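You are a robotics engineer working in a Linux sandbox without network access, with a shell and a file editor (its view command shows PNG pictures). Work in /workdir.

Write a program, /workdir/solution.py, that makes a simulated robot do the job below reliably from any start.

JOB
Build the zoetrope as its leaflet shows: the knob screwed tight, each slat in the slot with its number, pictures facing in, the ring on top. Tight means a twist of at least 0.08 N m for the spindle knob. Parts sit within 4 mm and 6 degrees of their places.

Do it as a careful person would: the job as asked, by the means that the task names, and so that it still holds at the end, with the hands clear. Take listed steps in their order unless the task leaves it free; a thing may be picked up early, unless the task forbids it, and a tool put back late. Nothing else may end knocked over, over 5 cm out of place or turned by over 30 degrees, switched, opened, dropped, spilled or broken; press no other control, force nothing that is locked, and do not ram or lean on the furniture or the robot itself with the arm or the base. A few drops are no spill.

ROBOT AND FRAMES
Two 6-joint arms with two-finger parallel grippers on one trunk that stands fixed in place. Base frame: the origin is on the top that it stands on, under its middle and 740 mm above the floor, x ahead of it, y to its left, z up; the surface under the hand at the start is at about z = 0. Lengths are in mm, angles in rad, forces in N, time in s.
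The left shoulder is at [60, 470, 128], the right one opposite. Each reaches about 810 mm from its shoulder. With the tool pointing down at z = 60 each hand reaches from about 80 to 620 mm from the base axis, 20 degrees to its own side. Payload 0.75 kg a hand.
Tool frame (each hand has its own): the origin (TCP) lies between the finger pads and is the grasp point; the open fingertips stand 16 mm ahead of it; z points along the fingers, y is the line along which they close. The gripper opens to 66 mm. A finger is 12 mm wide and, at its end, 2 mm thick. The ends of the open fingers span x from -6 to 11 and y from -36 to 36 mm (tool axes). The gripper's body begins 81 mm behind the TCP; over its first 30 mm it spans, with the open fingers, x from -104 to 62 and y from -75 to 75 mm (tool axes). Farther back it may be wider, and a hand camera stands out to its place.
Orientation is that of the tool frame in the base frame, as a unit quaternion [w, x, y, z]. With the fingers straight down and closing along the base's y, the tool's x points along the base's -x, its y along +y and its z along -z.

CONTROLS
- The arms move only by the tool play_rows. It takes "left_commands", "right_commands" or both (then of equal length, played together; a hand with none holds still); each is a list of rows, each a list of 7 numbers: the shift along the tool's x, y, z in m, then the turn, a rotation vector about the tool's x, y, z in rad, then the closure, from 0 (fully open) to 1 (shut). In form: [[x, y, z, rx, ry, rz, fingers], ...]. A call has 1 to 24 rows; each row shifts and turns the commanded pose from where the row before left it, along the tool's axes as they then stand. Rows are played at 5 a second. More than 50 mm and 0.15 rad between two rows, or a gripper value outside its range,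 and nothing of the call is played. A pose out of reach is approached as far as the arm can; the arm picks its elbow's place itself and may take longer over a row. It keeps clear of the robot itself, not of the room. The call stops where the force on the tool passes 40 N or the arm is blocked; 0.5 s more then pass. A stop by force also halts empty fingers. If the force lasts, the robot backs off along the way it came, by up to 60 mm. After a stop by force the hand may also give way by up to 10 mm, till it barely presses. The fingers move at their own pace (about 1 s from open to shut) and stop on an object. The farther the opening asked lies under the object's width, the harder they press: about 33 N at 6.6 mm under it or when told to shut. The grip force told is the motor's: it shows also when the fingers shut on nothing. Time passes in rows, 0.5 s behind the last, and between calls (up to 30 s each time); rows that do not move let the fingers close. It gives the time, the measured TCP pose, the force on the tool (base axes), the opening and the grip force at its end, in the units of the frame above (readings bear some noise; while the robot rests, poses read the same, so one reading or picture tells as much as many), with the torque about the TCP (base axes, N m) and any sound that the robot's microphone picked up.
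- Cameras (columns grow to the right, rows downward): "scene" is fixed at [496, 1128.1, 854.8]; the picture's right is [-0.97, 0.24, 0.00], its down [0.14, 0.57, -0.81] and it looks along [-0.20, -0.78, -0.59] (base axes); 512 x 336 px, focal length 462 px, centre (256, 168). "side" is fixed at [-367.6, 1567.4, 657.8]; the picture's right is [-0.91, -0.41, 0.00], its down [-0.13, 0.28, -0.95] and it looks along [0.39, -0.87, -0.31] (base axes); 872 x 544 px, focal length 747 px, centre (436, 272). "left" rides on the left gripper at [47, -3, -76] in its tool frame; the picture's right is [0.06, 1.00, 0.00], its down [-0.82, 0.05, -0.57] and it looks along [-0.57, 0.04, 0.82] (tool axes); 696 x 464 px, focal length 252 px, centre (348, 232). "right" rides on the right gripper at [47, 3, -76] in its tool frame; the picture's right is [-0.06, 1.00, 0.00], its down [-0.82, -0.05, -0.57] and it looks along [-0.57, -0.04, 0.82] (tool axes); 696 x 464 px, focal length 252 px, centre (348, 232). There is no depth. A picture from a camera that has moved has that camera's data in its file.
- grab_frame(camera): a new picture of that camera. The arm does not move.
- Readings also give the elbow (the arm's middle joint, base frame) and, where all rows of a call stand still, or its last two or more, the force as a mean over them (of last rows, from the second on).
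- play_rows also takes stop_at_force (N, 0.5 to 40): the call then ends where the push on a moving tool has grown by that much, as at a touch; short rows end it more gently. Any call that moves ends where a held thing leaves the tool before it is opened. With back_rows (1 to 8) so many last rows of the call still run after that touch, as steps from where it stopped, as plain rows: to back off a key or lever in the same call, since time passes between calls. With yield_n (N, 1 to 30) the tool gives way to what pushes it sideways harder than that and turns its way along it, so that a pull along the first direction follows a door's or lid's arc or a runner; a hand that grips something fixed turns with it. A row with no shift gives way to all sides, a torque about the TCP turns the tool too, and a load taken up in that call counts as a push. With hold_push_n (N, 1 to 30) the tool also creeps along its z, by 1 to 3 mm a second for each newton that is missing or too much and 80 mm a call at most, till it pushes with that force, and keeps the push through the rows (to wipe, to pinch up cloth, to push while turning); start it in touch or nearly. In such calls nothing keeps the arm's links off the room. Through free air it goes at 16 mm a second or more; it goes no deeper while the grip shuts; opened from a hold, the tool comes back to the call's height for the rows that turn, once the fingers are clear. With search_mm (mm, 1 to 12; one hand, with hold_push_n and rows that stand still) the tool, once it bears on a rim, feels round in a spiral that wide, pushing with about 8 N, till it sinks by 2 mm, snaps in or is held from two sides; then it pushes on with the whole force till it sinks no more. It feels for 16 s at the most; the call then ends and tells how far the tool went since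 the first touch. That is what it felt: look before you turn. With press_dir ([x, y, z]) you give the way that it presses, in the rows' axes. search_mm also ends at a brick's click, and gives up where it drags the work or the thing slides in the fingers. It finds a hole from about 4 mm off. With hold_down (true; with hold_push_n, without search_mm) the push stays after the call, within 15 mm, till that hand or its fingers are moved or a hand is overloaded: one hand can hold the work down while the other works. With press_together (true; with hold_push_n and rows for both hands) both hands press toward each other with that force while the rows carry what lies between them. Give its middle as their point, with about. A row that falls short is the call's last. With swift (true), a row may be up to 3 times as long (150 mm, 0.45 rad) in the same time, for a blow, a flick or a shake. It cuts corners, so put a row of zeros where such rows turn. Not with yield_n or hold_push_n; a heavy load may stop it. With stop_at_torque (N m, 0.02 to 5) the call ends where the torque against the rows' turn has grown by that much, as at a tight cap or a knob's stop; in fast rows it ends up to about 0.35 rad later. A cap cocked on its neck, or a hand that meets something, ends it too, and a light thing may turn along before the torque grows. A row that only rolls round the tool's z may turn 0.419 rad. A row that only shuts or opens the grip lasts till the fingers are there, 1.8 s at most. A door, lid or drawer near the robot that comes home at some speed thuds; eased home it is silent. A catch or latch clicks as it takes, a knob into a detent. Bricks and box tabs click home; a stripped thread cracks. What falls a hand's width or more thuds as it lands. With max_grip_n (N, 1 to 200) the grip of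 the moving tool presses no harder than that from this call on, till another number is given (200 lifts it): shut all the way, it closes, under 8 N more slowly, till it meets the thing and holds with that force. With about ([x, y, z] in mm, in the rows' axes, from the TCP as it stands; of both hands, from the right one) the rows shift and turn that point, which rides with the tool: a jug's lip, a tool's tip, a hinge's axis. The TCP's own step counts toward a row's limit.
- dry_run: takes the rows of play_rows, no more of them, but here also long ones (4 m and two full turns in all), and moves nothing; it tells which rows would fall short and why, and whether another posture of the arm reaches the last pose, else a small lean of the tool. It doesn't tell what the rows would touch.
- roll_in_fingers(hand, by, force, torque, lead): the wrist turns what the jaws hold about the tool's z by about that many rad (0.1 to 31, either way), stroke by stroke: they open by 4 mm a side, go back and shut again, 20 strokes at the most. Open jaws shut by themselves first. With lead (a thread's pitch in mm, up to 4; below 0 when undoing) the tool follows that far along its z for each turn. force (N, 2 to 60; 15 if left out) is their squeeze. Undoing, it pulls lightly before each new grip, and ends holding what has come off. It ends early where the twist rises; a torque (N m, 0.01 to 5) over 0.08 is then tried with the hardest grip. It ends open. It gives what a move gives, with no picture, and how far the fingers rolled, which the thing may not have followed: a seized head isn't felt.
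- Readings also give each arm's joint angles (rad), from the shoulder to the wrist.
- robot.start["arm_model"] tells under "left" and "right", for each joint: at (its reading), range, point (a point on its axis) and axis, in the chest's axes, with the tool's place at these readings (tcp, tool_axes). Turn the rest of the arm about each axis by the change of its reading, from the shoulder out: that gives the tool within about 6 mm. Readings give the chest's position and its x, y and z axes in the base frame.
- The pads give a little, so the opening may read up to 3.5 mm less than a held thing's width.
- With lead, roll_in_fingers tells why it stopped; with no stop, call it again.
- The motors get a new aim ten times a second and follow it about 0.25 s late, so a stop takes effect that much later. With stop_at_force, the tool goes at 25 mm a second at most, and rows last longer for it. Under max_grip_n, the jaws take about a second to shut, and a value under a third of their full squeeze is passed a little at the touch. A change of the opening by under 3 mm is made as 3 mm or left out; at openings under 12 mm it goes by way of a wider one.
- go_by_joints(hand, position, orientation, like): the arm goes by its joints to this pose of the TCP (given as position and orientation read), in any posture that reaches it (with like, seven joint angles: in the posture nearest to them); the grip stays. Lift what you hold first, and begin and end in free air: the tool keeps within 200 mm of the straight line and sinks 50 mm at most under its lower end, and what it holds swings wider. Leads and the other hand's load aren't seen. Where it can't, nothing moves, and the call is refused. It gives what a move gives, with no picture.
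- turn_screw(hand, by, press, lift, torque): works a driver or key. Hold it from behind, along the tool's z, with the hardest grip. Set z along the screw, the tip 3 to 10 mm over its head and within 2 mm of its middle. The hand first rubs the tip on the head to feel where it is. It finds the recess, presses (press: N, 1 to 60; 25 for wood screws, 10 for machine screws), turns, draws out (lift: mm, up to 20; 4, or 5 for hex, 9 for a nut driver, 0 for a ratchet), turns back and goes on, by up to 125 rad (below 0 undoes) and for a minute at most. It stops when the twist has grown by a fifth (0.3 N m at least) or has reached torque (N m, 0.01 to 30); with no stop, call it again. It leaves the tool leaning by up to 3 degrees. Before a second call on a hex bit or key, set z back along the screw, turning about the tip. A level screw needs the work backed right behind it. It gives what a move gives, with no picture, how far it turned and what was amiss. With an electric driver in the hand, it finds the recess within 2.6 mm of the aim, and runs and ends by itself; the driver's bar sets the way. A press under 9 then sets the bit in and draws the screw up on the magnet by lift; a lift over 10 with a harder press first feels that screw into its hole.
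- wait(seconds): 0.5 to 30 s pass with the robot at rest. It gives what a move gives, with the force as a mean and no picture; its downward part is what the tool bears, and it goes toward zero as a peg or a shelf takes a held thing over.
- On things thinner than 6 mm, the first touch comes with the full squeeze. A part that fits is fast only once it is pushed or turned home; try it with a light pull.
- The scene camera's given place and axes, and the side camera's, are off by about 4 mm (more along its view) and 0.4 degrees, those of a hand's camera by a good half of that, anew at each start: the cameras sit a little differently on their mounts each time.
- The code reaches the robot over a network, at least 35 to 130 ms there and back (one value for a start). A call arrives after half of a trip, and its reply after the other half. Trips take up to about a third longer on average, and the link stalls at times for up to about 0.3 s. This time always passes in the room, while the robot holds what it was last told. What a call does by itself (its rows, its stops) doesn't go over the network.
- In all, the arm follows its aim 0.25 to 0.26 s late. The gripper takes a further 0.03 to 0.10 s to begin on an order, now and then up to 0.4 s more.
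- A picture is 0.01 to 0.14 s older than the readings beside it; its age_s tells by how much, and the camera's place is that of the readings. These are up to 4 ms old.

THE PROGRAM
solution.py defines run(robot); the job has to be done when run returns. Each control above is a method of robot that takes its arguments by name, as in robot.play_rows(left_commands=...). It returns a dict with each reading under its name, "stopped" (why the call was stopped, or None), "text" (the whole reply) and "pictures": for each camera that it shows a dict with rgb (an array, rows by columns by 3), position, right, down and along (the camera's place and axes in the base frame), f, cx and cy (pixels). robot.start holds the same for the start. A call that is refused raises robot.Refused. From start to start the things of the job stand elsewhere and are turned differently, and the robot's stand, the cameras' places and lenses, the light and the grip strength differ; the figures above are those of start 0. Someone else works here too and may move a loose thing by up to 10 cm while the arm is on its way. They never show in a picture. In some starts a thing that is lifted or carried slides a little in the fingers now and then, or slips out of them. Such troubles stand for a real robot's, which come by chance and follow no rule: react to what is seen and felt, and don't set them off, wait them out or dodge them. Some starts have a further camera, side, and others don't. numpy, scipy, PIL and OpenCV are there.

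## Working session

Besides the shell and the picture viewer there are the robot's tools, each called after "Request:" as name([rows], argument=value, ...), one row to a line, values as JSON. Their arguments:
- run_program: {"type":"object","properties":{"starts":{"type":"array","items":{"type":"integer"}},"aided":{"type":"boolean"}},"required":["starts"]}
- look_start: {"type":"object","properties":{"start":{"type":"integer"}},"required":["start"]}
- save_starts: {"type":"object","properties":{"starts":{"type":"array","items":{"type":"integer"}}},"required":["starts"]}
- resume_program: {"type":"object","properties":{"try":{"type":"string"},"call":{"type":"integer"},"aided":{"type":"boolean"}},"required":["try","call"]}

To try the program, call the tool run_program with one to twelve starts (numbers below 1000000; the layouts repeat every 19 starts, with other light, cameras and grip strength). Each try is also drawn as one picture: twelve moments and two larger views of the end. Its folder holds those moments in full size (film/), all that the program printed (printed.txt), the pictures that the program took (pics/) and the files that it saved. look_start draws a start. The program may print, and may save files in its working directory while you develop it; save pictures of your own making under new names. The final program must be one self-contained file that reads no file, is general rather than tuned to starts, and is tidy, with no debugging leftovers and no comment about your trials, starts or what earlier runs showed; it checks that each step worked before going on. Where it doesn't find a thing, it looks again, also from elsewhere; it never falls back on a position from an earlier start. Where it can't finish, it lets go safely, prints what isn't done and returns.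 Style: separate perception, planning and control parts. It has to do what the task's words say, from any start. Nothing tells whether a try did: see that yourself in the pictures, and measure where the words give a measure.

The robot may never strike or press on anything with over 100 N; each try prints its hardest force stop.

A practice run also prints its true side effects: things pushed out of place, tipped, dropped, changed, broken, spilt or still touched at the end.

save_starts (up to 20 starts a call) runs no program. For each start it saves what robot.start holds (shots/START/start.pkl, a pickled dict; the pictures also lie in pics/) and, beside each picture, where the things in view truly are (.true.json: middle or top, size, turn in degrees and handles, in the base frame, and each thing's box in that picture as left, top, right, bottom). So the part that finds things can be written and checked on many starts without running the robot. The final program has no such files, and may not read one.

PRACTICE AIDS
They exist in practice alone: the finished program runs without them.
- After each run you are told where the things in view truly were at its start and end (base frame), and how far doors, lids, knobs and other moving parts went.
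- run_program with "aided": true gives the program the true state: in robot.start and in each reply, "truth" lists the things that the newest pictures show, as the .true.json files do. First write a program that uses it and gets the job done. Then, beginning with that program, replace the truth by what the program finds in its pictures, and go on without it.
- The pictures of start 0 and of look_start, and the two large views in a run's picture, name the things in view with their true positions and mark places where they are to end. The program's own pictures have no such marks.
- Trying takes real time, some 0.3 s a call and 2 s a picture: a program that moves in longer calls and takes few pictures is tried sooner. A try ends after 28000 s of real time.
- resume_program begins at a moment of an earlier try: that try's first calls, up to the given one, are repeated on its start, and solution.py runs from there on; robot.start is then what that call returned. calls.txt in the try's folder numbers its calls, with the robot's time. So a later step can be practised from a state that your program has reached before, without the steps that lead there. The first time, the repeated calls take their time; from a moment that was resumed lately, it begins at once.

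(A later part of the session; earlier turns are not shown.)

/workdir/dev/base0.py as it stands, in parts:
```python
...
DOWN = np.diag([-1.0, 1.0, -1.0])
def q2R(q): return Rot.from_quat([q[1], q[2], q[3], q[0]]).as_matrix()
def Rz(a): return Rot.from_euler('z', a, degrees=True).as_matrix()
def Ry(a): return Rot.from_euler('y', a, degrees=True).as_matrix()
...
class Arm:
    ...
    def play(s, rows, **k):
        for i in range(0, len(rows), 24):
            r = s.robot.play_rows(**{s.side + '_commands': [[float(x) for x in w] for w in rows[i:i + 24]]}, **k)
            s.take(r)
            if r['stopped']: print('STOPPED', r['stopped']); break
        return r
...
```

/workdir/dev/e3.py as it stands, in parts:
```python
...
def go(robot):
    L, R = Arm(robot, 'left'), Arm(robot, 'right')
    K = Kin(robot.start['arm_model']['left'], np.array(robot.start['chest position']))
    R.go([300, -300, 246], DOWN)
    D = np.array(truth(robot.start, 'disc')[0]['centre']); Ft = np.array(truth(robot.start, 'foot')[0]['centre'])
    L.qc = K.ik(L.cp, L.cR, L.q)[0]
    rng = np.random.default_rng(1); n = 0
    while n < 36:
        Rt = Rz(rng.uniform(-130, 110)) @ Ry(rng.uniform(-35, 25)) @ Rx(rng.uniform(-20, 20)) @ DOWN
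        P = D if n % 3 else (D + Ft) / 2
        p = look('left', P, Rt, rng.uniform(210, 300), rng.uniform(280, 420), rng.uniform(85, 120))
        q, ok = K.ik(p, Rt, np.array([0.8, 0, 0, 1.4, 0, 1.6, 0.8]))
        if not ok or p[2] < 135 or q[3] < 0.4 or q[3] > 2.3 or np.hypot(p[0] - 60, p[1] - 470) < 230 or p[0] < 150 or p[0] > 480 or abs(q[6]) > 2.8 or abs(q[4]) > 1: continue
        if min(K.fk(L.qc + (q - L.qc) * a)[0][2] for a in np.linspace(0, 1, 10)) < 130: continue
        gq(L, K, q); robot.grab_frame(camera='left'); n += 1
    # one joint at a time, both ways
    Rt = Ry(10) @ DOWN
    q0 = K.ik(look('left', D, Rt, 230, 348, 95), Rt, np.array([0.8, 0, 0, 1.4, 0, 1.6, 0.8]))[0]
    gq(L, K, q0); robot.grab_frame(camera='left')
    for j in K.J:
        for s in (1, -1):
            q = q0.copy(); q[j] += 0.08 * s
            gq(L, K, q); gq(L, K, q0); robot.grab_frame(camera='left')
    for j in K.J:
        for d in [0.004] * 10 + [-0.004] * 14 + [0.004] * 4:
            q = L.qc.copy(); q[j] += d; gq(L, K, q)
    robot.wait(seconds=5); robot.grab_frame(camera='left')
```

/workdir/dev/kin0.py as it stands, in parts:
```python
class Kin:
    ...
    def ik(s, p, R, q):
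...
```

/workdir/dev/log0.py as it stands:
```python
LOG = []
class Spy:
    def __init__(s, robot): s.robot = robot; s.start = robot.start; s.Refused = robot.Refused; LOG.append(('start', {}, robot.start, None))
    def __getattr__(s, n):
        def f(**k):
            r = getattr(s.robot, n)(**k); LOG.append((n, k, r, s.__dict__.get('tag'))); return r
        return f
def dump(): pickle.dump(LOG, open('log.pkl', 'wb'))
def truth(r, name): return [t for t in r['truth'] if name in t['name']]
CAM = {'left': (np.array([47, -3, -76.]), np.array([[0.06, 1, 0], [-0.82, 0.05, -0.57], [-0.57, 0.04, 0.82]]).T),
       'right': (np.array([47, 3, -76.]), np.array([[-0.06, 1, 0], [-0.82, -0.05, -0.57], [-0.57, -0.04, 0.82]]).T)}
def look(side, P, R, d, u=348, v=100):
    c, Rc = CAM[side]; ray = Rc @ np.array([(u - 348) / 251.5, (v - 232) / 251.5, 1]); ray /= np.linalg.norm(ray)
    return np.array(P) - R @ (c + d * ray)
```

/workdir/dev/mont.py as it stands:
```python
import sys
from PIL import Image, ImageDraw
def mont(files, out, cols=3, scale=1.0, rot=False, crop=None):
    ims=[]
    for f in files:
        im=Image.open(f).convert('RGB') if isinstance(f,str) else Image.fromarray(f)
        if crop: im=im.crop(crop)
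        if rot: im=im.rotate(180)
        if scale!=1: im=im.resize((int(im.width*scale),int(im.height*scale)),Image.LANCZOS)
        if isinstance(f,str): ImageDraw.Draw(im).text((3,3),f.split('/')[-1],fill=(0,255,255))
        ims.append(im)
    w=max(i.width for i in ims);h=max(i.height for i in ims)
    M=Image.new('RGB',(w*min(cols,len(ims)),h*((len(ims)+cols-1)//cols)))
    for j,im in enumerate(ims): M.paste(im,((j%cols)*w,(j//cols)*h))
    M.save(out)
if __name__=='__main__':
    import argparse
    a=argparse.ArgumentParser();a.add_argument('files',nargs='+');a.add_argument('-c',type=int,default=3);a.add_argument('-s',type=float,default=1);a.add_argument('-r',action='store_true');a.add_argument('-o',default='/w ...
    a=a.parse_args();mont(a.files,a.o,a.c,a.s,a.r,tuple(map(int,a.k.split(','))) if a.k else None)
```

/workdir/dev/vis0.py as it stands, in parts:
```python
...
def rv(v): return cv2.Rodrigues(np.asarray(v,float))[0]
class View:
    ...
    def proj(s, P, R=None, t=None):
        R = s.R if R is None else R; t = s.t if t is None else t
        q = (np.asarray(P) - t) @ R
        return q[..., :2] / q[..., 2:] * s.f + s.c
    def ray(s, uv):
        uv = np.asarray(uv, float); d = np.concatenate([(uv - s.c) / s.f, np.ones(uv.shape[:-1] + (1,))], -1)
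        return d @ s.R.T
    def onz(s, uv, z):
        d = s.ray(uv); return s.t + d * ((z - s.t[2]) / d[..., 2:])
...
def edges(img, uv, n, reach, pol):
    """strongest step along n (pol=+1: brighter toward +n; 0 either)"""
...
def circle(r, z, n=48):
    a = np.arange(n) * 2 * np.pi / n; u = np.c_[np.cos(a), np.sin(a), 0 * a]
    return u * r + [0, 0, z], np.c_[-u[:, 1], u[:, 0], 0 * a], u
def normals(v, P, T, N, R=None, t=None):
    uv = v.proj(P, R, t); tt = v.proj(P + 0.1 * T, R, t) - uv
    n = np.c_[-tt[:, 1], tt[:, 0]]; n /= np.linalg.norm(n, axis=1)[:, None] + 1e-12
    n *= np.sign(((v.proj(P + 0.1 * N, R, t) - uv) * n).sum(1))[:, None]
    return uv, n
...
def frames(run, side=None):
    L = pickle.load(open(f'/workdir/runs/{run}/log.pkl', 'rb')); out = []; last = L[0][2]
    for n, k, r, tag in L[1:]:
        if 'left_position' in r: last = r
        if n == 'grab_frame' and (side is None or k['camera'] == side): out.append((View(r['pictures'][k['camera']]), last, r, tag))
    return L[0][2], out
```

View /workdir/tmp/m.png

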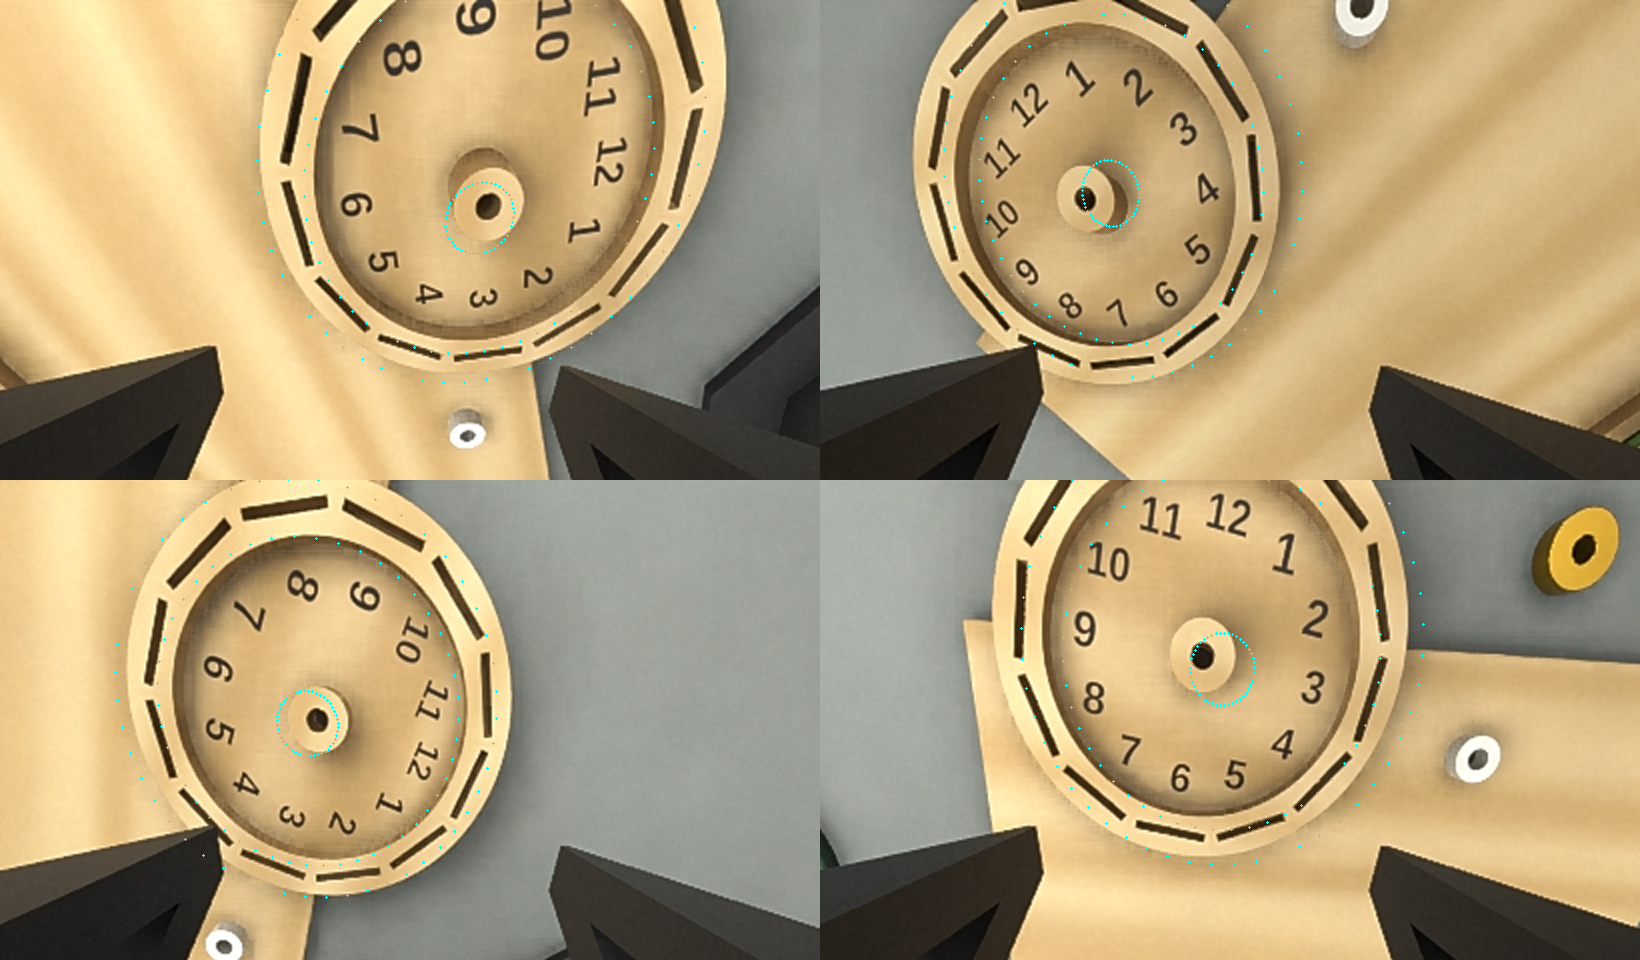

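```bash
cd /workdir; cat >> dev/vis0.py <<'EOF'
def slots_model(r=68., L=31., W=4., n=6):
    P,T,N=[],[],[]
    for k in range(12):
        a=-k*np.pi/6; u=np.array([np.cos(a),np.sin(a),0]); t=np.array([-np.sin(a),np.cos(a),0])
        for s in (1,-1):
            for x in np.linspace(-.4,.4,n): P.append(u*(r+s*W/2)+t*x*L);T.append(t);N.append(u*s)
            for x in (-.1,.1): P.append(u*(r+x*W)+t*s*L/2);T.append(u);N.append(t*s)
    return np.array(P),np.array(T),np.array(N)
def slot_blobs(v,z):
    g=cv2.GaussianBlur(v.gray,(0,0),0.7); bg=cv2.morphologyEx(g,cv2.MORPH_CLOSE,np.ones((17,17),np.uint8))
    n,lab,st,_=cv2.connectedComponentsWithStats(((g<0.55*bg)&(bg>70)).astype(np.uint8))
    out=[]
    for i in range(1,n):
        if not 12<st[i,4]<2500: continue
        yy,xx=np.nonzero(lab[st[i,1]:st[i,1]+st[i,3],st[i,0]:st[i,0]+st[i,2]]==i); uv=np.c_[xx+st[i,0],yy+st[i,1]]
        if (v.ray(uv)[:,2]>-0.1).any(): continue
        P=v.onz(uv,z)[:,:2]; w,e=np.linalg.eigh(np.cov(P.T)); w=np.sqrt(12*np.abs(w))
        if 23<w[1]<40 and w[0]<7: out.append((P.mean(0),e[:,0],uv.mean(0)))
    return out
def find_disc(v,z):
    B=slot_blobs(v,z)
    if len(B)<4: return None
    C=np.array([[b[0]+s*68*b[1] for s in (1,-1)] for b in B]).reshape(-1,2)
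    d=np.linalg.norm(C[:,None]-C[None],axis=2); i=(d<16).sum(1).argmax(); m=np.nonzero(d[i]<16)[0]
    if len(m)<4: return None
    c=C[m].mean(0); B=[B[j//2] for j in m]
    a=np.array([np.arctan2(*(b[0]-c)[::-1]) for b in B]); y=np.angle(np.exp(12j*a).mean())/12
    k=np.round((a-y)/(np.pi/6))
    return c,y,k,np.array([b[2] for b in B])
EOF
cat > dev/cal1.py <<'EOF'
exec(open('dev/vis0.py').read())
import sys
np.set_printoptions(precision=2, suppress=True, linewidth=220)
def model(g):
    P,T,N=slots_model(g[0],g[1],g[2]); pol=np.ones(len(P)); kind=np.zeros(len(P))
    for i,(r,z,p,n) in enumerate(((g[3],0,0,96),(g[4],0,1,96),(g[5],g[6],-1,32),(g[7],g[6],1,24))):
        a,b,c=circle(r,z,n); P=np.r_[P,a];T=np.r_[T,b];N=np.r_[N,c];pol=np.r_[pol,np.full(n,p)];kind=np.r_[kind,np.full(n,i+1)]
    return P,T,N,pol,kind
def run(name,g,zr):
    st,F=frames(name,'left'); D=[t for t in st['truth'] if 'disc' in t['name']][0]
    c0=np.array([*D['centre'][:2],zr]); y0=np.radians(D['yaw']+90); Ro=rv([0,0,y0]); out=[]
    for v,last,r,tag in F:
        d=find_disc(v,zr)
        if d is None: continue
        c,y,k,uv=d; a=y+k*np.pi/6; a=y0+np.round((a-y0)/(np.pi/6))*np.pi/6
        X=c0+g[0]*np.c_[np.cos(a),np.sin(a),0*a]
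        pose=lambda x,v=v:(rv(x[:3])@v.R,v.t+x[3:])
        x=least_squares(lambda x:np.r_[(v.proj(X,*pose(x))-uv).ravel(),x[:3]/0.06,x[3:]/15],np.zeros(6),loss='soft_l1').x
        P,T,N,pol,kind=model(g); W=lambda P:P@Ro.T+c0
        for it,reach in enumerate((2.5,2,1.5,1.5)):
            u,n=normals(v,W(P),T@Ro.T,N@Ro.T,*pose(x)); dd,s=edges(v.gray,u,n,reach if it else 2.5,pol[:,None]+(pol==0)[:,None]*-1)
            ok=(s>np.where(kind==0,30,10)); ok&=(kind==0)|(it>1)
            tgt=u+dd[:,None]*n
            x=least_squares(lambda x:np.r_[(((v.proj(W(P),*pose(x))-tgt)*n).sum(1)*np.where(kind==0,1,.3))[ok],x[:3]/0.3,x[3:]/80],x,loss='soft_l1',f_scale=.3).x
        out.append(dict(v=v,x=x,ok=ok,tgt=tgt,n=n,last=last,tag=tag,nb=len(k),pose=pose))
    def res(p):
        P=W(model(p[:8])[0]); o=[]
        for i,f in enumerate(out): o.append(((f['v'].proj(P,*f['pose'](p[8+6*i:14+6*i]))-f['tgt'])*f['n']).sum(1)[f['ok']])
        return np.r_[np.concatenate(o),(p[3]-78)*300]
    p=least_squares(res,np.r_[g,np.concatenate([f['x'] for f in out])],loss='soft_l1',f_scale=.2,x_scale='jac',max_nfev=12).x
    print(name,len(out),'of',len(F),'geometry',p[:8],'mad',np.median(np.abs(res(p))))
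    R=[]
    for i,f in enumerate(out):
        x=p[8+6*i:14+6*i]; R.append(dict(x=x,Rr=f['v'].R,tr=f['v'].t,q=np.array(f['last']['left_joint angles']),p=np.array(f['last']['left_position']),o=f['last']['left_orientation'],qc=f['tag'][1],nb=f['nb'],F=f['last']['left_contact_force']))
    pickle.dump((st['arm_model'],R,c0),open(f'tmp/cal_{name}.pkl','wb'))
    return p[:8],R
g=np.array([68,31,4,78,60,12,10,4.5])
for it in range(2): g,R=run('004_start4',g,25)
for r in R[:8]+R[-14:]: print(np.degrees(r['x'][:3]),r['x'][3:],r['nb'])
run('004_start7',g,25)
EOF
time python3 dev/cal1.py
```

```text
004_start4 45 of 50 geometry [68.15 30.79  3.46 78.   60.14 11.86 10.06  4.28] mad 0.09506117453234658
004_start4 45 of 50 geometry [68.15 30.77  3.46 78.   60.15 11.86 10.05  4.29] mad 0.08190633353519305
[ 1.37 -1.55 -0.92] [-2.77 -0.61 -3.96] 8
[ 1.02 -1.31 -1.93] [-3.09  0.52 -3.  ] 9
[ 1.43 -1.42 -1.62] [ 0.35  0.35 -2.54] 11
[ 1.19 -1.87 -1.64] [-3.85 -1.36 -3.49] 11
[ 0.66 -1.85 -1.95] [ 0.01 -0.17 -2.86] 12
[ 1.01 -2.02 -1.65] [ 0.7  -2.95 -1.6 ] 6
[ 0.85 -1.55 -1.97] [-1.18  0.99 -3.27] 12
[ 1.11 -2.06 -1.79] [ 0.66 -2.92 -0.74] 13
[ 1.36 -1.44 -1.66] [-1.33  2.18 -3.65] 9
[ 1.42 -1.39 -1.73] [-1.19  1.9  -3.8 ] 10
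[ 1.4  -1.37 -1.7 ] [-1.2   2.01 -3.88] 9
[ 1.44 -1.35 -1.7 ] [-1.11  1.6  -3.8 ] 8
[ 1.44 -1.44 -1.68] [-1.27  1.72 -3.72] 8
[ 1.47 -1.32 -1.7 ] [-1.55  1.94 -4.17] 9
[ 1.34 -1.47 -1.64] [-1.31  1.98 -3.82] 8
[ 1.37 -1.34 -1.65] [-1.03  1.89 -3.88] 8
[ 1.39 -1.44 -1.69] [-1.29  2.12 -3.43] 8
[ 1.4  -1.4  -1.72] [-1.47  1.99 -3.61] 9
[ 1.43 -1.39 -1.69] [-1.17  1.77 -3.82] 8
[ 1.41 -1.44 -1.68] [-1.54  1.96 -3.94] 8
[ 1.44 -1.4  -1.71] [-1.23  1.65 -3.8 ] 8
[ 1.37 -1.43 -1.7 ] [-1.49  2.1  -3.63] 9
004_start7 49 of 50 geometry [68.21 30.87  3.52 78.   60.23 11.83 10.05  4.31] mad 0.0818630362038875
real	0m26.779s
user	0m32.571s
sys	0m1.785s
```

```bash
cd /workdir; cat > dev/cal2.py <<'EOF'
exec(open('dev/vis0.py').read()); exec(open('dev/base0.py').read())
AX=np.array([[0,0,-1],[0,1,0],[0,1,0],[0,0,-1],[0,1,0],[0,0,-1.]])
PT=np.array([[60,470,80],[60,470,128],[119.55,470,428],[119.55,470,628],[119.55,470,728],[119.55,470,832.7]])
TCP=np.array([119.55,470,927.7])
MASS=[(1,0.8,[80,470,330]),(2,0.32,[119.55,470,540]),(3,0.41,[119.55,470,690]),(4,0.12,[119.55,470,770]),(5,0.55,[100,470,830])]
def fk(q,ex=None):
    R,t=np.eye(3),np.zeros(3); pts=[];axs=[];Ts=[]
    for j in range(6):
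        if ex is not None:
            Rj=rv(ex[j,:3]); t=t+R@(PT[j]-Rj@PT[j]+ex[j,3:]); R=R@Rj
        pts.append(R@PT[j]+t);axs.append(R@AX[j]); Rj=rv(AX[j]*q[j]); t=t+R@(PT[j]-Rj@PT[j]); R=R@Rj; Ts.append((R,t))
    tau=np.zeros(6)
    for l,m,c in MASS:
        w=Ts[l][0]@np.array(c)+Ts[l][1]
        for j in range(l+1): tau[j]+=axs[j]@np.cross(w-pts[j],[0,0,-9.81*m])/1000
    return R@TCP+t,R,tau
for name in ('004_start4','004_start7'):
    am,R,c0=pickle.load(open(f'tmp/cal_{name}.pkl','rb')); R=[r for r in R if r['nb']>=7]; J=[0,1,3,4,5,6]
    M=[]
    for r in R:
        q=r['q'][J]; p,Rt,tau=fk(q); r['tau']=tau
        M.append(np.r_[Rot.from_matrix(Rt.T@r['Rr']).as_rotvec(),Rt.T@(r['tr']-p)])
        r['dp']=p-r['p']
    M=np.array(M); print(name,'mount',np.round(M.mean(0),5).tolist(),1000*M.std(0)[:3],M.std(0)[3:], 'fk-read',np.mean([r['dp'] for r in R],0),np.std([r['dp'] for r in R],0))
    Rm,tm=rv(M.mean(0)[:3]),M.mean(0)[3:]
    def res(x,mode,raw=False):
        o=[]
        for r in R:
            q=r['q'][J]; dq=x[:6].copy()
            if mode>0: dq+=x[6:12]*r['tau']
            if mode==2 or mode==4: dq+=x[21:27]*np.tanh(r['tau']/0.1)
            ex=x[27:63].reshape(6,6) if mode>2 else None
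            p0,R0,_=fk(q); p,Rt,_=fk(q+dq,ex)
            # reading camera pose carried along with the modelled tool
            Rc=Rt@rv(x[12:15])@R0.T@r['Rr']; tc=p+Rt@(R0.T@(r['tr']-p0)+x[15:18])
            Rv=rv(r['x'][:3])@r['Rr']; tv=r['tr']+r['x'][3:]
            W=rv([0,0,x[20]]); Rv=W@Rv; tv=W@(tv-c0)+c0+[x[18],x[19],0]
            o.append(np.r_[np.degrees(Rot.from_matrix(Rv@Rc.T).as_rotvec()),(Rv@Rc.T@(c0-tc)+tv)-c0])
        o=np.array(o)
        if raw: return o
        return np.r_[(o/[.1,.1,.05,.3,.3,.3]).ravel(),x[:6]/.05,x[6:12]/.05,x[12:15]/.02,x[15:18]/5,x[18:20]/.3,x[20]/.006,x[21:27]/.02,(x[27:63].reshape(6,6)/[.01,.01,.01,2,2,2]).ravel()]
    for mode in range(5):
        x=least_squares(res,np.zeros(63),args=(mode,),loss='soft_l1',x_scale='jac',max_nfev=15).x
        print(mode,'rms',res(x,mode,True).std(0),'off',np.degrees(x[:6]),'sag',np.degrees(x[6:12]),'mount',np.degrees(x[12:15]),x[15:18],'play',np.degrees(x[21:27]))
        if mode==3: print(x[27:63].reshape(6,6)*[57.3,57.3,57.3,1,1,1])
    print('tau range',np.min([r['tau'] for r in R],0),np.max([r['tau'] for r in R],0))
EOF
time python3 dev/cal2.py
```

```text
004_start4 mount [-0.49104, -0.46228, 1.45868, 46.89004, -3.46898, -75.86182] [1.36 1.35 1.45] [0.66 0.66 0.35] fk-read [ 0.01 -0.01 -0.02] [0.19 0.19 0.27]
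0 rms [0.15 0.13 0.07 0.28 0.34 0.3 ] off [ 0.36  0.06  0.19 -1.8  -0.66 -0.51] sag [ 0. -0.  0.  0.  0. -0.] mount [-0.22 -0.06  0.2 ] [0.51 1.13 1.03] play [0. 0. 0. 0. 0. 0.]
1 rms [0.13 0.11 0.06 0.26 0.28 0.33] off [ 0.81 -0.12  1.49 -1.83 -0.86 -0.8 ] sag [-0.   -0.   -0.29 -0.05  0.06  0.39] mount [-0.22 -0.01 -0.08] [0.26 0.82 0.14] play [0. 0. 0. 0. 0. 0.]
2 rms [0.13 0.12 0.06 0.27 0.29 0.32] off [ 0.72 -0.04  0.23 -1.83 -0.85 -0.52] sag [-0.   -0.    0.01  0.37 -0.02 -0.07] mount [-0.22 -0.02  0.19] [0.32 1.06 0.23] play [-0.   -0.04  0.23 -0.1  -0.03  0.08]
3 rms [0.04 0.07 0.06 0.18 0.14 0.13] off [ 0.18  0.13  0.15 -0.67 -0.35 -0.55] sag [ 0.    0.01  0.04  0.   -0.06  1.12] mount [-0.15  0.08  0.25] [-0.17  1.5   0.83] play [-0. -0. -0.  0.  0.  0.]
[[ 0.2  -0.45 -0.13 -0.85 -0.25  0.96]
 [ 0.01  0.08 -0.12  0.06  0.03  0.96]
 [ 0.01  0.11  0.01 -0.39  0.03  0.24]
 [ 0.12 -0.01  0.48  1.11  0.03  0.3 ]
 [-0.09 -0.24  0.48 -0.2  -0.03  0.3 ]
 [ 0.03 -0.26  0.15 -0.61 -0.03  0.35]]
4 rms [0.04 0.07 0.06 0.17 0.14 0.13] off [ 0.18  0.08  0.11 -0.66 -0.33 -0.54] sag [ 0.    0.01  0.04  0.16 -0.09 -0.04] mount [-0.15  0.08  0.25] [-0.19  1.5   0.77] play [-0.    0.07  0.11 -0.03  0.02  0.13]
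tau range [ 0.    1.59  3.   -0.29 -0.34 -0.02] [0.   7.5  3.38 0.37 0.01 0.03]
004_start7 mount [-0.4911, -0.46248, 1.45794, 47.6171, -3.08016, -75.71269] [1.13 1.08 1.06] [0.63 0.77 0.35] fk-read [-0.09 -0.03  0.01] [0.25 0.27 0.26]
0 rms [0.04 0.08 0.03 0.17 0.16 0.19] off [-0.18  0.17 -0.33 -0.15  1.85  1.06] sag [ 0. -0. -0. -0.  0. -0.] mount [-0.05 -0.05 -0.28] [-0.25  0.66 -3.27] play [0. 0. 0. 0. 0. 0.]
1 rms [0.05 0.07 0.02 0.16 0.15 0.15] off [-0.2   0.34 -0.47 -0.16  1.89  1.17] sag [-0.   -0.02  0.01  0.06  0.01 -0.11] mount [-0.05 -0.04 -0.18] [-0.3   0.77 -3.1 ] play [0. 0. 0. 0. 0. 0.]
2 rms [0.05 0.07 0.02 0.16 0.15 0.15] off [-0.2   0.29 -0.38 -0.16  1.9   1.17] sag [ 0.   -0.02  0.    0.13 -0.05 -0.15] mount [-0.05 -0.05 -0.17] [-0.3   0.78 -3.09] play [ 0.    0.05 -0.06 -0.02  0.02  0.  ]
3 rms [0.04 0.07 0.02 0.1  0.14 0.13] off [-0.04  0.04 -0.1  -0.05  0.67  0.52] sag [ 0.   -0.01 -0.    0.08 -0.01 -0.05] mount [-0.05 -0.06 -0.48] [-0.22  0.52 -1.59] play [-0. -0.  0. -0.  0. -0.]
[[ 0.02  0.03  0.03  4.21  0.06 -0.28]
 [ 0.05  0.03  0.03 -0.52  0.1  -0.28]
 [-0.03 -0.08  0.04  0.77  0.1   0.83]
 [ 0.02 -0.07  0.03 -0.49  0.1   0.46]
 [-0.02  0.52  0.04 -0.11  0.17  0.46]
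 [ 0.01  0.71 -0.34  1.32  0.17 -0.77]]
4 rms [0.04 0.07 0.02 0.1  0.14 0.13] off [-0.02  0.06 -0.08 -0.05  0.7   0.54] sag [ 0.   -0.02 -0.01  0.13 -0.06 -0.08] mount [-0.04 -0.06 -0.48] [-0.22  0.53 -1.69] play [-0.    0.05 -0.08 -0.02  0.01  0.03]
tau range [ 0.    1.32  2.99 -0.33 -0.32 -0.02] [0.   7.56 3.51 0.36 0.18 0.03]
real	7m10.076s
user	7m23.148s
sys	0m0.084s
```

```bash
cd /workdir; cat > dev/e4.py <<'EOF'
def run(robot):
    robot = Spy(robot)
    try: go(robot)
    finally: dump()
def gq(A, K, q, n=None, lab='', hold=0):
    q0 = A.qc; n = n or max(1, int(np.ceil(np.abs(q - q0).max() / 0.04)))
    rows = []
    for i in range(n):
        p, R = K.fk(q0 + (q - q0) * (i + 1) / n)[:2]
        rows += A.rows(p, R, 49, 0.149); A.cp, A.cR = p, R
    rows += [[0]*6+[A.grip]]*hold
    A.qc = q.copy(); A.robot.tag = (lab, q.copy())
    return A.play(rows)
def go(robot):
    L, R = Arm(robot, 'left'), Arm(robot, 'right')
    K = Kin(robot.start['arm_model']['left'], np.array(robot.start['chest position']))
    R.go([300, -300, 246], DOWN)
    L.qc = K.ik(L.cp, L.cR, L.q)[0]
    q0 = K.ik(np.array([300, 100, 180.]), DOWN, L.q)[0]
    one = np.array([1, 1, 0, 1, 1, 1, 1.])
    gq(L, K, q0, lab='go')
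    for i in range(10): gq(L, K, q0, lab='zero')
    for d in [1] * 30 + [-1] * 45: gq(L, K, L.qc + d * 0.001 * one, lab='all1')
    for d in [1] * 25: gq(L, K, L.qc + d * 0.001 * np.eye(7)[0], lab='j0')
    rng = np.random.default_rng(0)
    for n, hold, lab in ((1, 0, 'r1'), (1, 3, 'r1h'), (6, 1, 'r6')):
        for i in range(40):
            gq(L, K, q0 + rng.uniform(-.025, .025, 7) * one, n=n, lab=lab, hold=hold)
    for i in range(15):
        q = q0 + rng.uniform(-.025, .025, 7) * one; rows = []
        for a in (1, -.85, .7, -.58, .46, -.36, .26, -.16, .08, 0, 0):
            p, Rr = K.fk(q + a * np.array([.012, .02, 0, .02, .012, .012, .012]))[:2]; rows += L.rows(p, Rr, 49, .149); L.cp, L.cR = p, Rr
        L.qc = q; robot.tag = ('dither', q.copy()); L.play(rows)
    robot.tag = ('pics', 0)
    for g in (0, .3, .6, .95, 1):
        L.go(L.cp, L.cR, grip=g); L.play([[0]*6+[g]]*4); robot.grab_frame(camera='left'); print(g, L.gap)
    L.go([300, 90, 180], DOWN, grip=0.5)
    R.go([270, -60, 200], Rz(80) @ Ry(-60) @ DOWN); robot.grab_frame(camera='right')
    L.go([300, 90, 180], Rz(-90) @ DOWN); robot.grab_frame(camera='right')
EOF
cat dev/base0.py dev/kin0.py dev/log0.py dev/e4.py > solution.py; python3 - <<'EOF'
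exec(open('/workdir/dev/vis0.py').read()); exec(open('/workdir/dev/base0.py').read())
for side in ('left','right'):
    M=[]
    for i in range(19):
        s=pickle.load(open(f'/workdir/shots/{i}/start.pkl','rb')); v=View(s['pictures'][side]); R=q2R(s[side+'_orientation']); p=np.array(s[side+'_position'])
        M.append(np.r_[Rot.from_matrix(R.T@v.R).as_rotvec(),R.T@(v.t-p)])
    M=np.array(M); print(side,np.round(M.mean(0),4).tolist(),1000*M.std(0)[:3],M.std(0)[3:])
EOF
```

```text
left [-0.4898, -0.4609, 1.4595, 47.022, -3.076, -75.8246] [1.31 1.59 0.96] [0.84 0.81 0.18]
right [-0.4688, -0.4971, 1.5748, 47.1245, 2.8999, -76.0464] [1.2  1.54 0.85] [0.55 0.42 0.14]
```

Request:
run_program(starts=[2])

```text
start 2: the program ran to its end; ended at 324 s after 267 calls; force stops 0; side effects: none; picture: runs/005_start2/film.png
truly, at the start (base frame, mm): zoetrope foot middle [324.0, 34.0, 47.0], turned -92.0 degrees; brass bearing middle [198.0, 327.0, 6.0], turned 94.0 degrees; slotted disc middle [228.0, 208.0, 21.0], turned 83.0 degrees; white spacer middle [208.0, 412.0, 9.0], turned 89.0 degrees; picture slat middle [498.0, -254.0, 52.0], turned -89.0 degrees; picture slat middle [484.0, 373.0, 52.0], turned -85.0 degrees; picture slat middle [499.0, -416.0, 52.0], turned -89.0 degrees; picture slat middle [498.0, 211.0, 52.0], turned -85.0 degrees; picture slat middle [475.0, 480.0, 52.0], turned -85.0 degrees; picture slat middle [498.0, -200.0, 52.0], turned -89.0 degrees; picture slat middle [489.0, 319.0, 52.0], turned -85.0 degrees; picture slat middle [499.0, -362.0, 52.0], turned -89.0 degrees; picture slat middle [480.0, 427.0, 52.0], turned -85.0 degrees; picture slat middle [497.0, -146.0, 52.0], turned -89.0 degrees; picture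 slat middle [498.0, -308.0, 52.0], turned -89.0 degrees; picture slat middle [494.0, 265.0, 52.0], turned -85.0 degrees
truly, at the end (base frame, mm): zoetrope foot middle [375.0, 32.0, 47.0], turned -93.0 degrees; brass bearing middle [198.0, 327.0, 6.0], turned 94.0 degrees; slotted disc middle [228.0, 208.0, 21.0], turned 83.0 degrees; white spacer middle [208.0, 412.0, 9.0], turned 89.0 degrees; picture slat middle [498.0, -254.0, 52.0], turned -89.0 degrees; picture slat middle [484.0, 373.0, 52.0], turned -85.0 degrees; picture slat middle [499.0, -416.0, 52.0], turned -89.0 degrees; picture slat middle [498.0, 211.0, 52.0], turned -85.0 degrees; picture slat middle [475.0, 480.0, 52.0], turned -85.0 degrees; picture slat middle [498.0, -200.0, 52.0], turned -89.0 degrees; picture slat middle [489.0, 319.0, 52.0], turned -85.0 degrees; picture slat middle [499.0, -362.0, 52.0], turned -89.0 degrees; picture slat middle [480.0, 427.0, 52.0], turned -85.0 degrees; picture slat middle [497.0, -146.0, 52.0], turned -89.0 degrees; picture slat middle [498.0, -308.0, 52.0], turned -89.0 degrees; picture slat middle [494.0, 265.0, 52.0], turned -85.0 degrees
right go [ 300. -300.  246.] err [ 0.1 -0.2 -1.6] rot [0.   0.34 0.  ] F [6.1 5.  3.2] t 2.2 []
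left go [300.92  98.9  171.47] err [ 0.38 -0.8  -2.87] rot [ 0.54 -0.14  0.18] F [ 0.3  0.3 -0.4] t 304.9 []
0 66.0
left go [300.92  98.9  171.47] err [ 0.08 -1.   -2.77] rot [ 0.54 -0.02  0.07] F [ 1.7 -1.1  1.1] t 307.4 []
0.3 46.0
left go [300.92  98.9  171.47] err [ 0.18 -0.5  -2.67] rot [ 0.54 -0.14  0.18] F [-3.   3.7 -2.1] t 309.9 []
0.6 26.0
left go [300.92  98.9  171.47] err [ 0.08 -0.8  -2.47] rot [ 0.54 -0.14  0.18] F [ 0.6 -1.2  1. ] t 312.4 []
0.95 4.0
left go [300.92  98.9  171.47] err [ 0.38 -0.7  -2.47] rot [ 0.54 -0.14  0.18] F [-0.6  1.5 -0.7] t 314.7 []
1 0.0
left go [300.  90. 180.] err [ 0.8  1.5 -2.4] rot [ 0.34 -0.34  0.23] F [-5.2  9.6 -4.8] t 317.0 []
right go [270. -60. 200.] err [ 0.6 -2.3  3.5] rot [ 0.46 -0.7  -0.22] F [-2.3 -2.3  1.9] t 320.7 []
left go [300.  90. 180.] err [ 0.6 -0.2 -1.4] rot [ 0.49 -0.32  0.16] F [-0.9  0.6  0.1] t 324.2 []
```

```bash
cd /workdir; cat > /tmp/t.py <<'EOF'
exec(open('dev/vis0.py').read()); exec(open('dev/base0.py').read()); exec(open('dev/kin0.py').read())
np.set_printoptions(precision=1, suppress=True, linewidth=250)
L=pickle.load(open(f'runs/005_start2/log.pkl','rb')); J=[0,1,3,4,5,6]
mv=[(np.array(r['left_joint angles'])[J],tag[1][J],tag[0],r) for n,k,r,tag in L if n=='play_rows' and tag and tag[0]!='pics']
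q0=mv[0][1]; print(q0)
for lab in ('zero','all1','j0'):
    b=[m for m in mv if m[2]==lab]; print(lab)
    print('cmd',' '.join('%3d'%round(1000*(x[1][0]-q0[0])) for x in b))
    for j in range(6): print('j%d '%j,' '.join('%3d'%round(1000*(x[0][j]-q0[j])) for x in b))
for lab in ('r1','r1h','r6','dither'):
    I=[i for i,m in enumerate(mv) if m[2]==lab]; print(lab)
    for j in range(6):
        need=np.array([1000*(mv[i][1][j]-mv[i-1][0][j]) for i in I]); e=np.array([1000*(mv[i][0][j]-mv[i][1][j]) for i in I]); moved=need+e
        a,b=moved>2,moved<-2
        print('  j',j,'up %.1f+-%.1f (%d) down %.1f+-%.1f (%d) all %.1f+-%.1f'%(e[a].mean(),e[a].std(),a.sum(),e[b].mean(),e[b].std(),b.sum(),e.mean(),e.std()))
print([m[3]['t'] for m in mv[:6]])
print(np.array([m[3]['left_position'] for m in mv[:11]]).T)
print(np.array([m[3]['left_contact_force'] for m in mv[:11]]).T)
EOF
python3 /tmp/t.py;  python3 dev/mont.py $(ls runs/005_start2/pics/*left.png | sed -n '2p;4p;5p;6p') $(ls runs/005_start2/pics/*right.png | sed -n '2,3p') -c 3 -s 0.9
```

```text
[1.  0.3 1.4 0.  1.5 1. ]
zero
cmd   0   0   0   0   0   0   0   0   0   0
j0    0   0   0   0   0   0   0   0   0   0
j1   -1  -1  -1  -1  -1  -1  -1  -1   1   1
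j2    1  -1  -1  -1  -1  -3  -3  -3  -3  -4
j3   -3  -3  -3  -3  -3  -3  -3  -3  -3  -3
j4   11  11  10  10  10  10  10  10  10  10
j5   -4  -4  -4  -4  -4  -4  -4  -4  -4  -4
all1
cmd   1   2   3   4   5   6   7   8   9  10  11  12  13  14  15  16  17  18  19  20  21  22  23  24  25  26  27  28  29  30  29  28  27  26  25  24  23  22  21  20  19  18  17  16  15  14  13  12  11  10   9   8   7   6   5   4   3   2   1   0  -1  -2  -3  -4  -5  -6  -7  -8  -9 -10 -11 -12 -13 -14 -15
j0    0   0   0   0   0   2   3   7   7   7   7  10  10  10  12  14  14  16  16  19  19  19  19  19  23  24  24  24  26  26  26  26  26  26  26  26  26  24  24  21  21  21  21  19  19  19  17  14  12  12  10  10  10   9   7   5   5   5   5   3   3   2   2   2   0   0   0  -2  -4  -4  -5  -7  -9  -9  -9
j1    1   1   1   1   1   5   5   5   5   6  10  10  10  15  15  15  17  17  17  19  19  19  19  24  24  24  24  27  27  27  27  27  27  29  29  29  29  29  29  29  29  29  29  29  27  27  27  27  27  27  27  26  26  26  26  26  26  24  22  22  22  17  17  17  17  17  15  15  15  13  12  12  12   6   6
j2   -4  -4  -4  -3  -3  -3  -3   1   1   3   3   4   6   8   8   8   8   8  10  10  10  10  11  11  11  18  18  18  18  22  22  22  22  22  20  20  20  18  18  18  15  15  13  13  13  13  11  10  10  10  10   8   6   6   4   3   3   3   3  -1  -4  -4  -4  -4  -4  -6  -6  -6  -8  -8  -8 -13 -15 -15 -15
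j3   -3  -3  -3  -3   2   2   2   2   6   6   6   6   6   6   6   6  11  11  11  11  11  16  16  18  18  18  23  23  23  23  23  23  23  22  22  22  22  22  22  22  18  15  15  15   9   9   9   9   9   9   4   2   2   2   2   2   2   1  -1  -1  -1  -3  -3  -8  -8  -8 -10 -10 -10 -11 -11 -11 -11 -13 -17
j4    8   4   4   4   4  10  10  10  10  10  13  15  13  20  20  20  22  24  22  27  27  27  27  29  29  29  29  34  36  36  34  34  36  38  38  31  31  32  27  27  29  25  25  25  22  22  22  13  13  13  13  13  11  11  11  11  11   6   6   6   8  -1  -1  -1  -1   3  -4  -4  -4  -6  -6  -6  -6 -13 -13
j5   -4  -3  -1  -1  -1   1   3   4   4   4   6   8  10  10  10  13  13  13  13  17  17  17  17  17  20  22  22  22  24  24  24  24  24  24  24  24  22  22  20  17  15  15  15  15  17  15  13  10   8   6   6   6   6   4   3   1   1   1   1  -1  -1  -1  -1  -3  -3  -4  -4  -4  -6  -6 -10 -10 -11 -10 -11
j0
cmd -14 -13 -12 -11 -10  -9  -8  -7  -6  -5  -4  -3  -2  -1   0   1   2   3   4   5   6   7   8   9  10
j0   -9  -9 -11  -9  -9  -9  -7  -7  -7  -5  -5  -4  -4   0   0   0   2   3   3   5   7   9   9  12  12
j1    5   5   5   5   5   3   3   3   3   3   3   3   3   3   1   1   1   1   1   1   1   1   1   1   1
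j2  -15 -15 -15 -17 -17 -17 -17 -17 -17 -17 -17 -18 -18 -18 -18 -18 -20 -20 -20 -20 -20 -20 -20 -20 -20
j3  -17 -17 -17 -17 -17 -18 -18 -18 -18 -18 -18 -18 -18 -18 -18 -18 -18 -18 -18 -18 -18 -18 -18 -18 -18
j4  -13 -13 -13 -13 -13 -13 -13 -13 -13 -11 -11 -11 -11 -11 -11 -11 -11 -11 -11 -11 -11 -11 -11 -13 -13
j5  -11 -11 -11 -11 -10  -8  -8 -10 -10 -10 -10 -10 -10 -10 -10 -10 -10 -10 -10 -10  -8 -10 -10 -10 -10
r1
  j 0 up 2.9+-2.1 (18) down 6.1+-2.2 (14) all 4.2+-2.7
  j 1 up 3.1+-4.5 (15) down 23.9+-8.3 (6) all 12.0+-9.0
  j 2 up -13.8+-3.2 (14) down -0.3+-4.5 (14) all -7.9+-7.5
  j 3 up -8.0+-2.4 (16) down -2.1+-2.1 (18) all -4.9+-3.5
  j 4 up 0.4+-2.9 (19) down 8.3+-3.2 (13) all 3.4+-4.9
  j 5 up 2.1+-2.6 (18) down 7.5+-3.1 (18) all 4.5+-3.9
r1h
  j 0 up 2.7+-1.7 (17) down 7.2+-2.0 (15) all 4.8+-2.8
  j 1 up 3.6+-2.6 (10) down 22.6+-5.4 (13) all 14.7+-9.5
  j 2 up -14.2+-2.8 (16) down -0.3+-2.9 (16) all -7.7+-7.2
  j 3 up -7.3+-1.9 (19) down -3.1+-3.1 (15) all -5.3+-3.3
  j 4 up 1.6+-2.6 (16) down 6.7+-3.4 (20) all 4.4+-3.8
  j 5 up 2.2+-3.0 (15) down 7.9+-1.9 (17) all 5.0+-3.6
r6
  j 0 up 2.1+-1.6 (17) down 7.7+-1.8 (20) all 5.1+-3.3
  j 1 up 2.3+-2.2 (10) down 24.2+-2.7 (12) all 14.2+-9.7
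  j 2 up -10.1+-4.8 (15) down 0.8+-3.7 (17) all -3.9+-6.7
  j 3 up -6.3+-2.4 (16) down -2.5+-2.1 (14) all -4.7+-2.6
  j 4 up -1.1+-2.9 (18) down 3.6+-3.3 (21) all 1.5+-3.9
  j 5 up 3.1+-3.5 (18) down 6.9+-2.0 (19) all 4.9+-3.3
dither
  j 0 up 5.1+-1.2 (8) down 3.9+-0.9 (7) all 4.5+-1.2
  j 1 up 10.0+-3.4 (9) down 18.9+-0.4 (3) all 13.5+-5.0
  j 2 up -5.2+-1.3 (7) down -3.3+-2.1 (7) all -4.0+-2.0
  j 3 up -5.5+-1.2 (8) down -5.7+-1.1 (6) all -5.5+-1.1
  j 4 up 2.9+-1.8 (6) down 1.8+-1.7 (8) all 2.2+-1.8
  j 5 up 6.0+-1.1 (8) down 5.0+-1.8 (6) all 5.5+-1.5
[4.6, 5.4, 6.2, 7.0, 7.8, 8.6]
[[299.  299.2 299.2 299.5 299.6 299.7 299.8 299.8 299.8 299.8 299.9]
 [102.8 102.5 102.4 102.1 102.  101.9 101.8 101.6 101.5 101.4 101.4]
 [180.1 180.2 180.3 180.4 180.5 180.6 180.6 180.7 180.8 180.9 180.9]]
[[-6.  -4.4 -5.6 -3.9 -4.2 -5.2 -3.4 -3.6 -3.2 -2.7 -3.3]
 [ 9.1  8.8  8.2  7.9  7.6  6.3  6.4  6.   6.6  5.4  4.4]
 [-2.1 -1.9 -3.  -3.2 -2.2 -2.8 -1.1 -2.  -1.2 -0.7 -1.7]]
```

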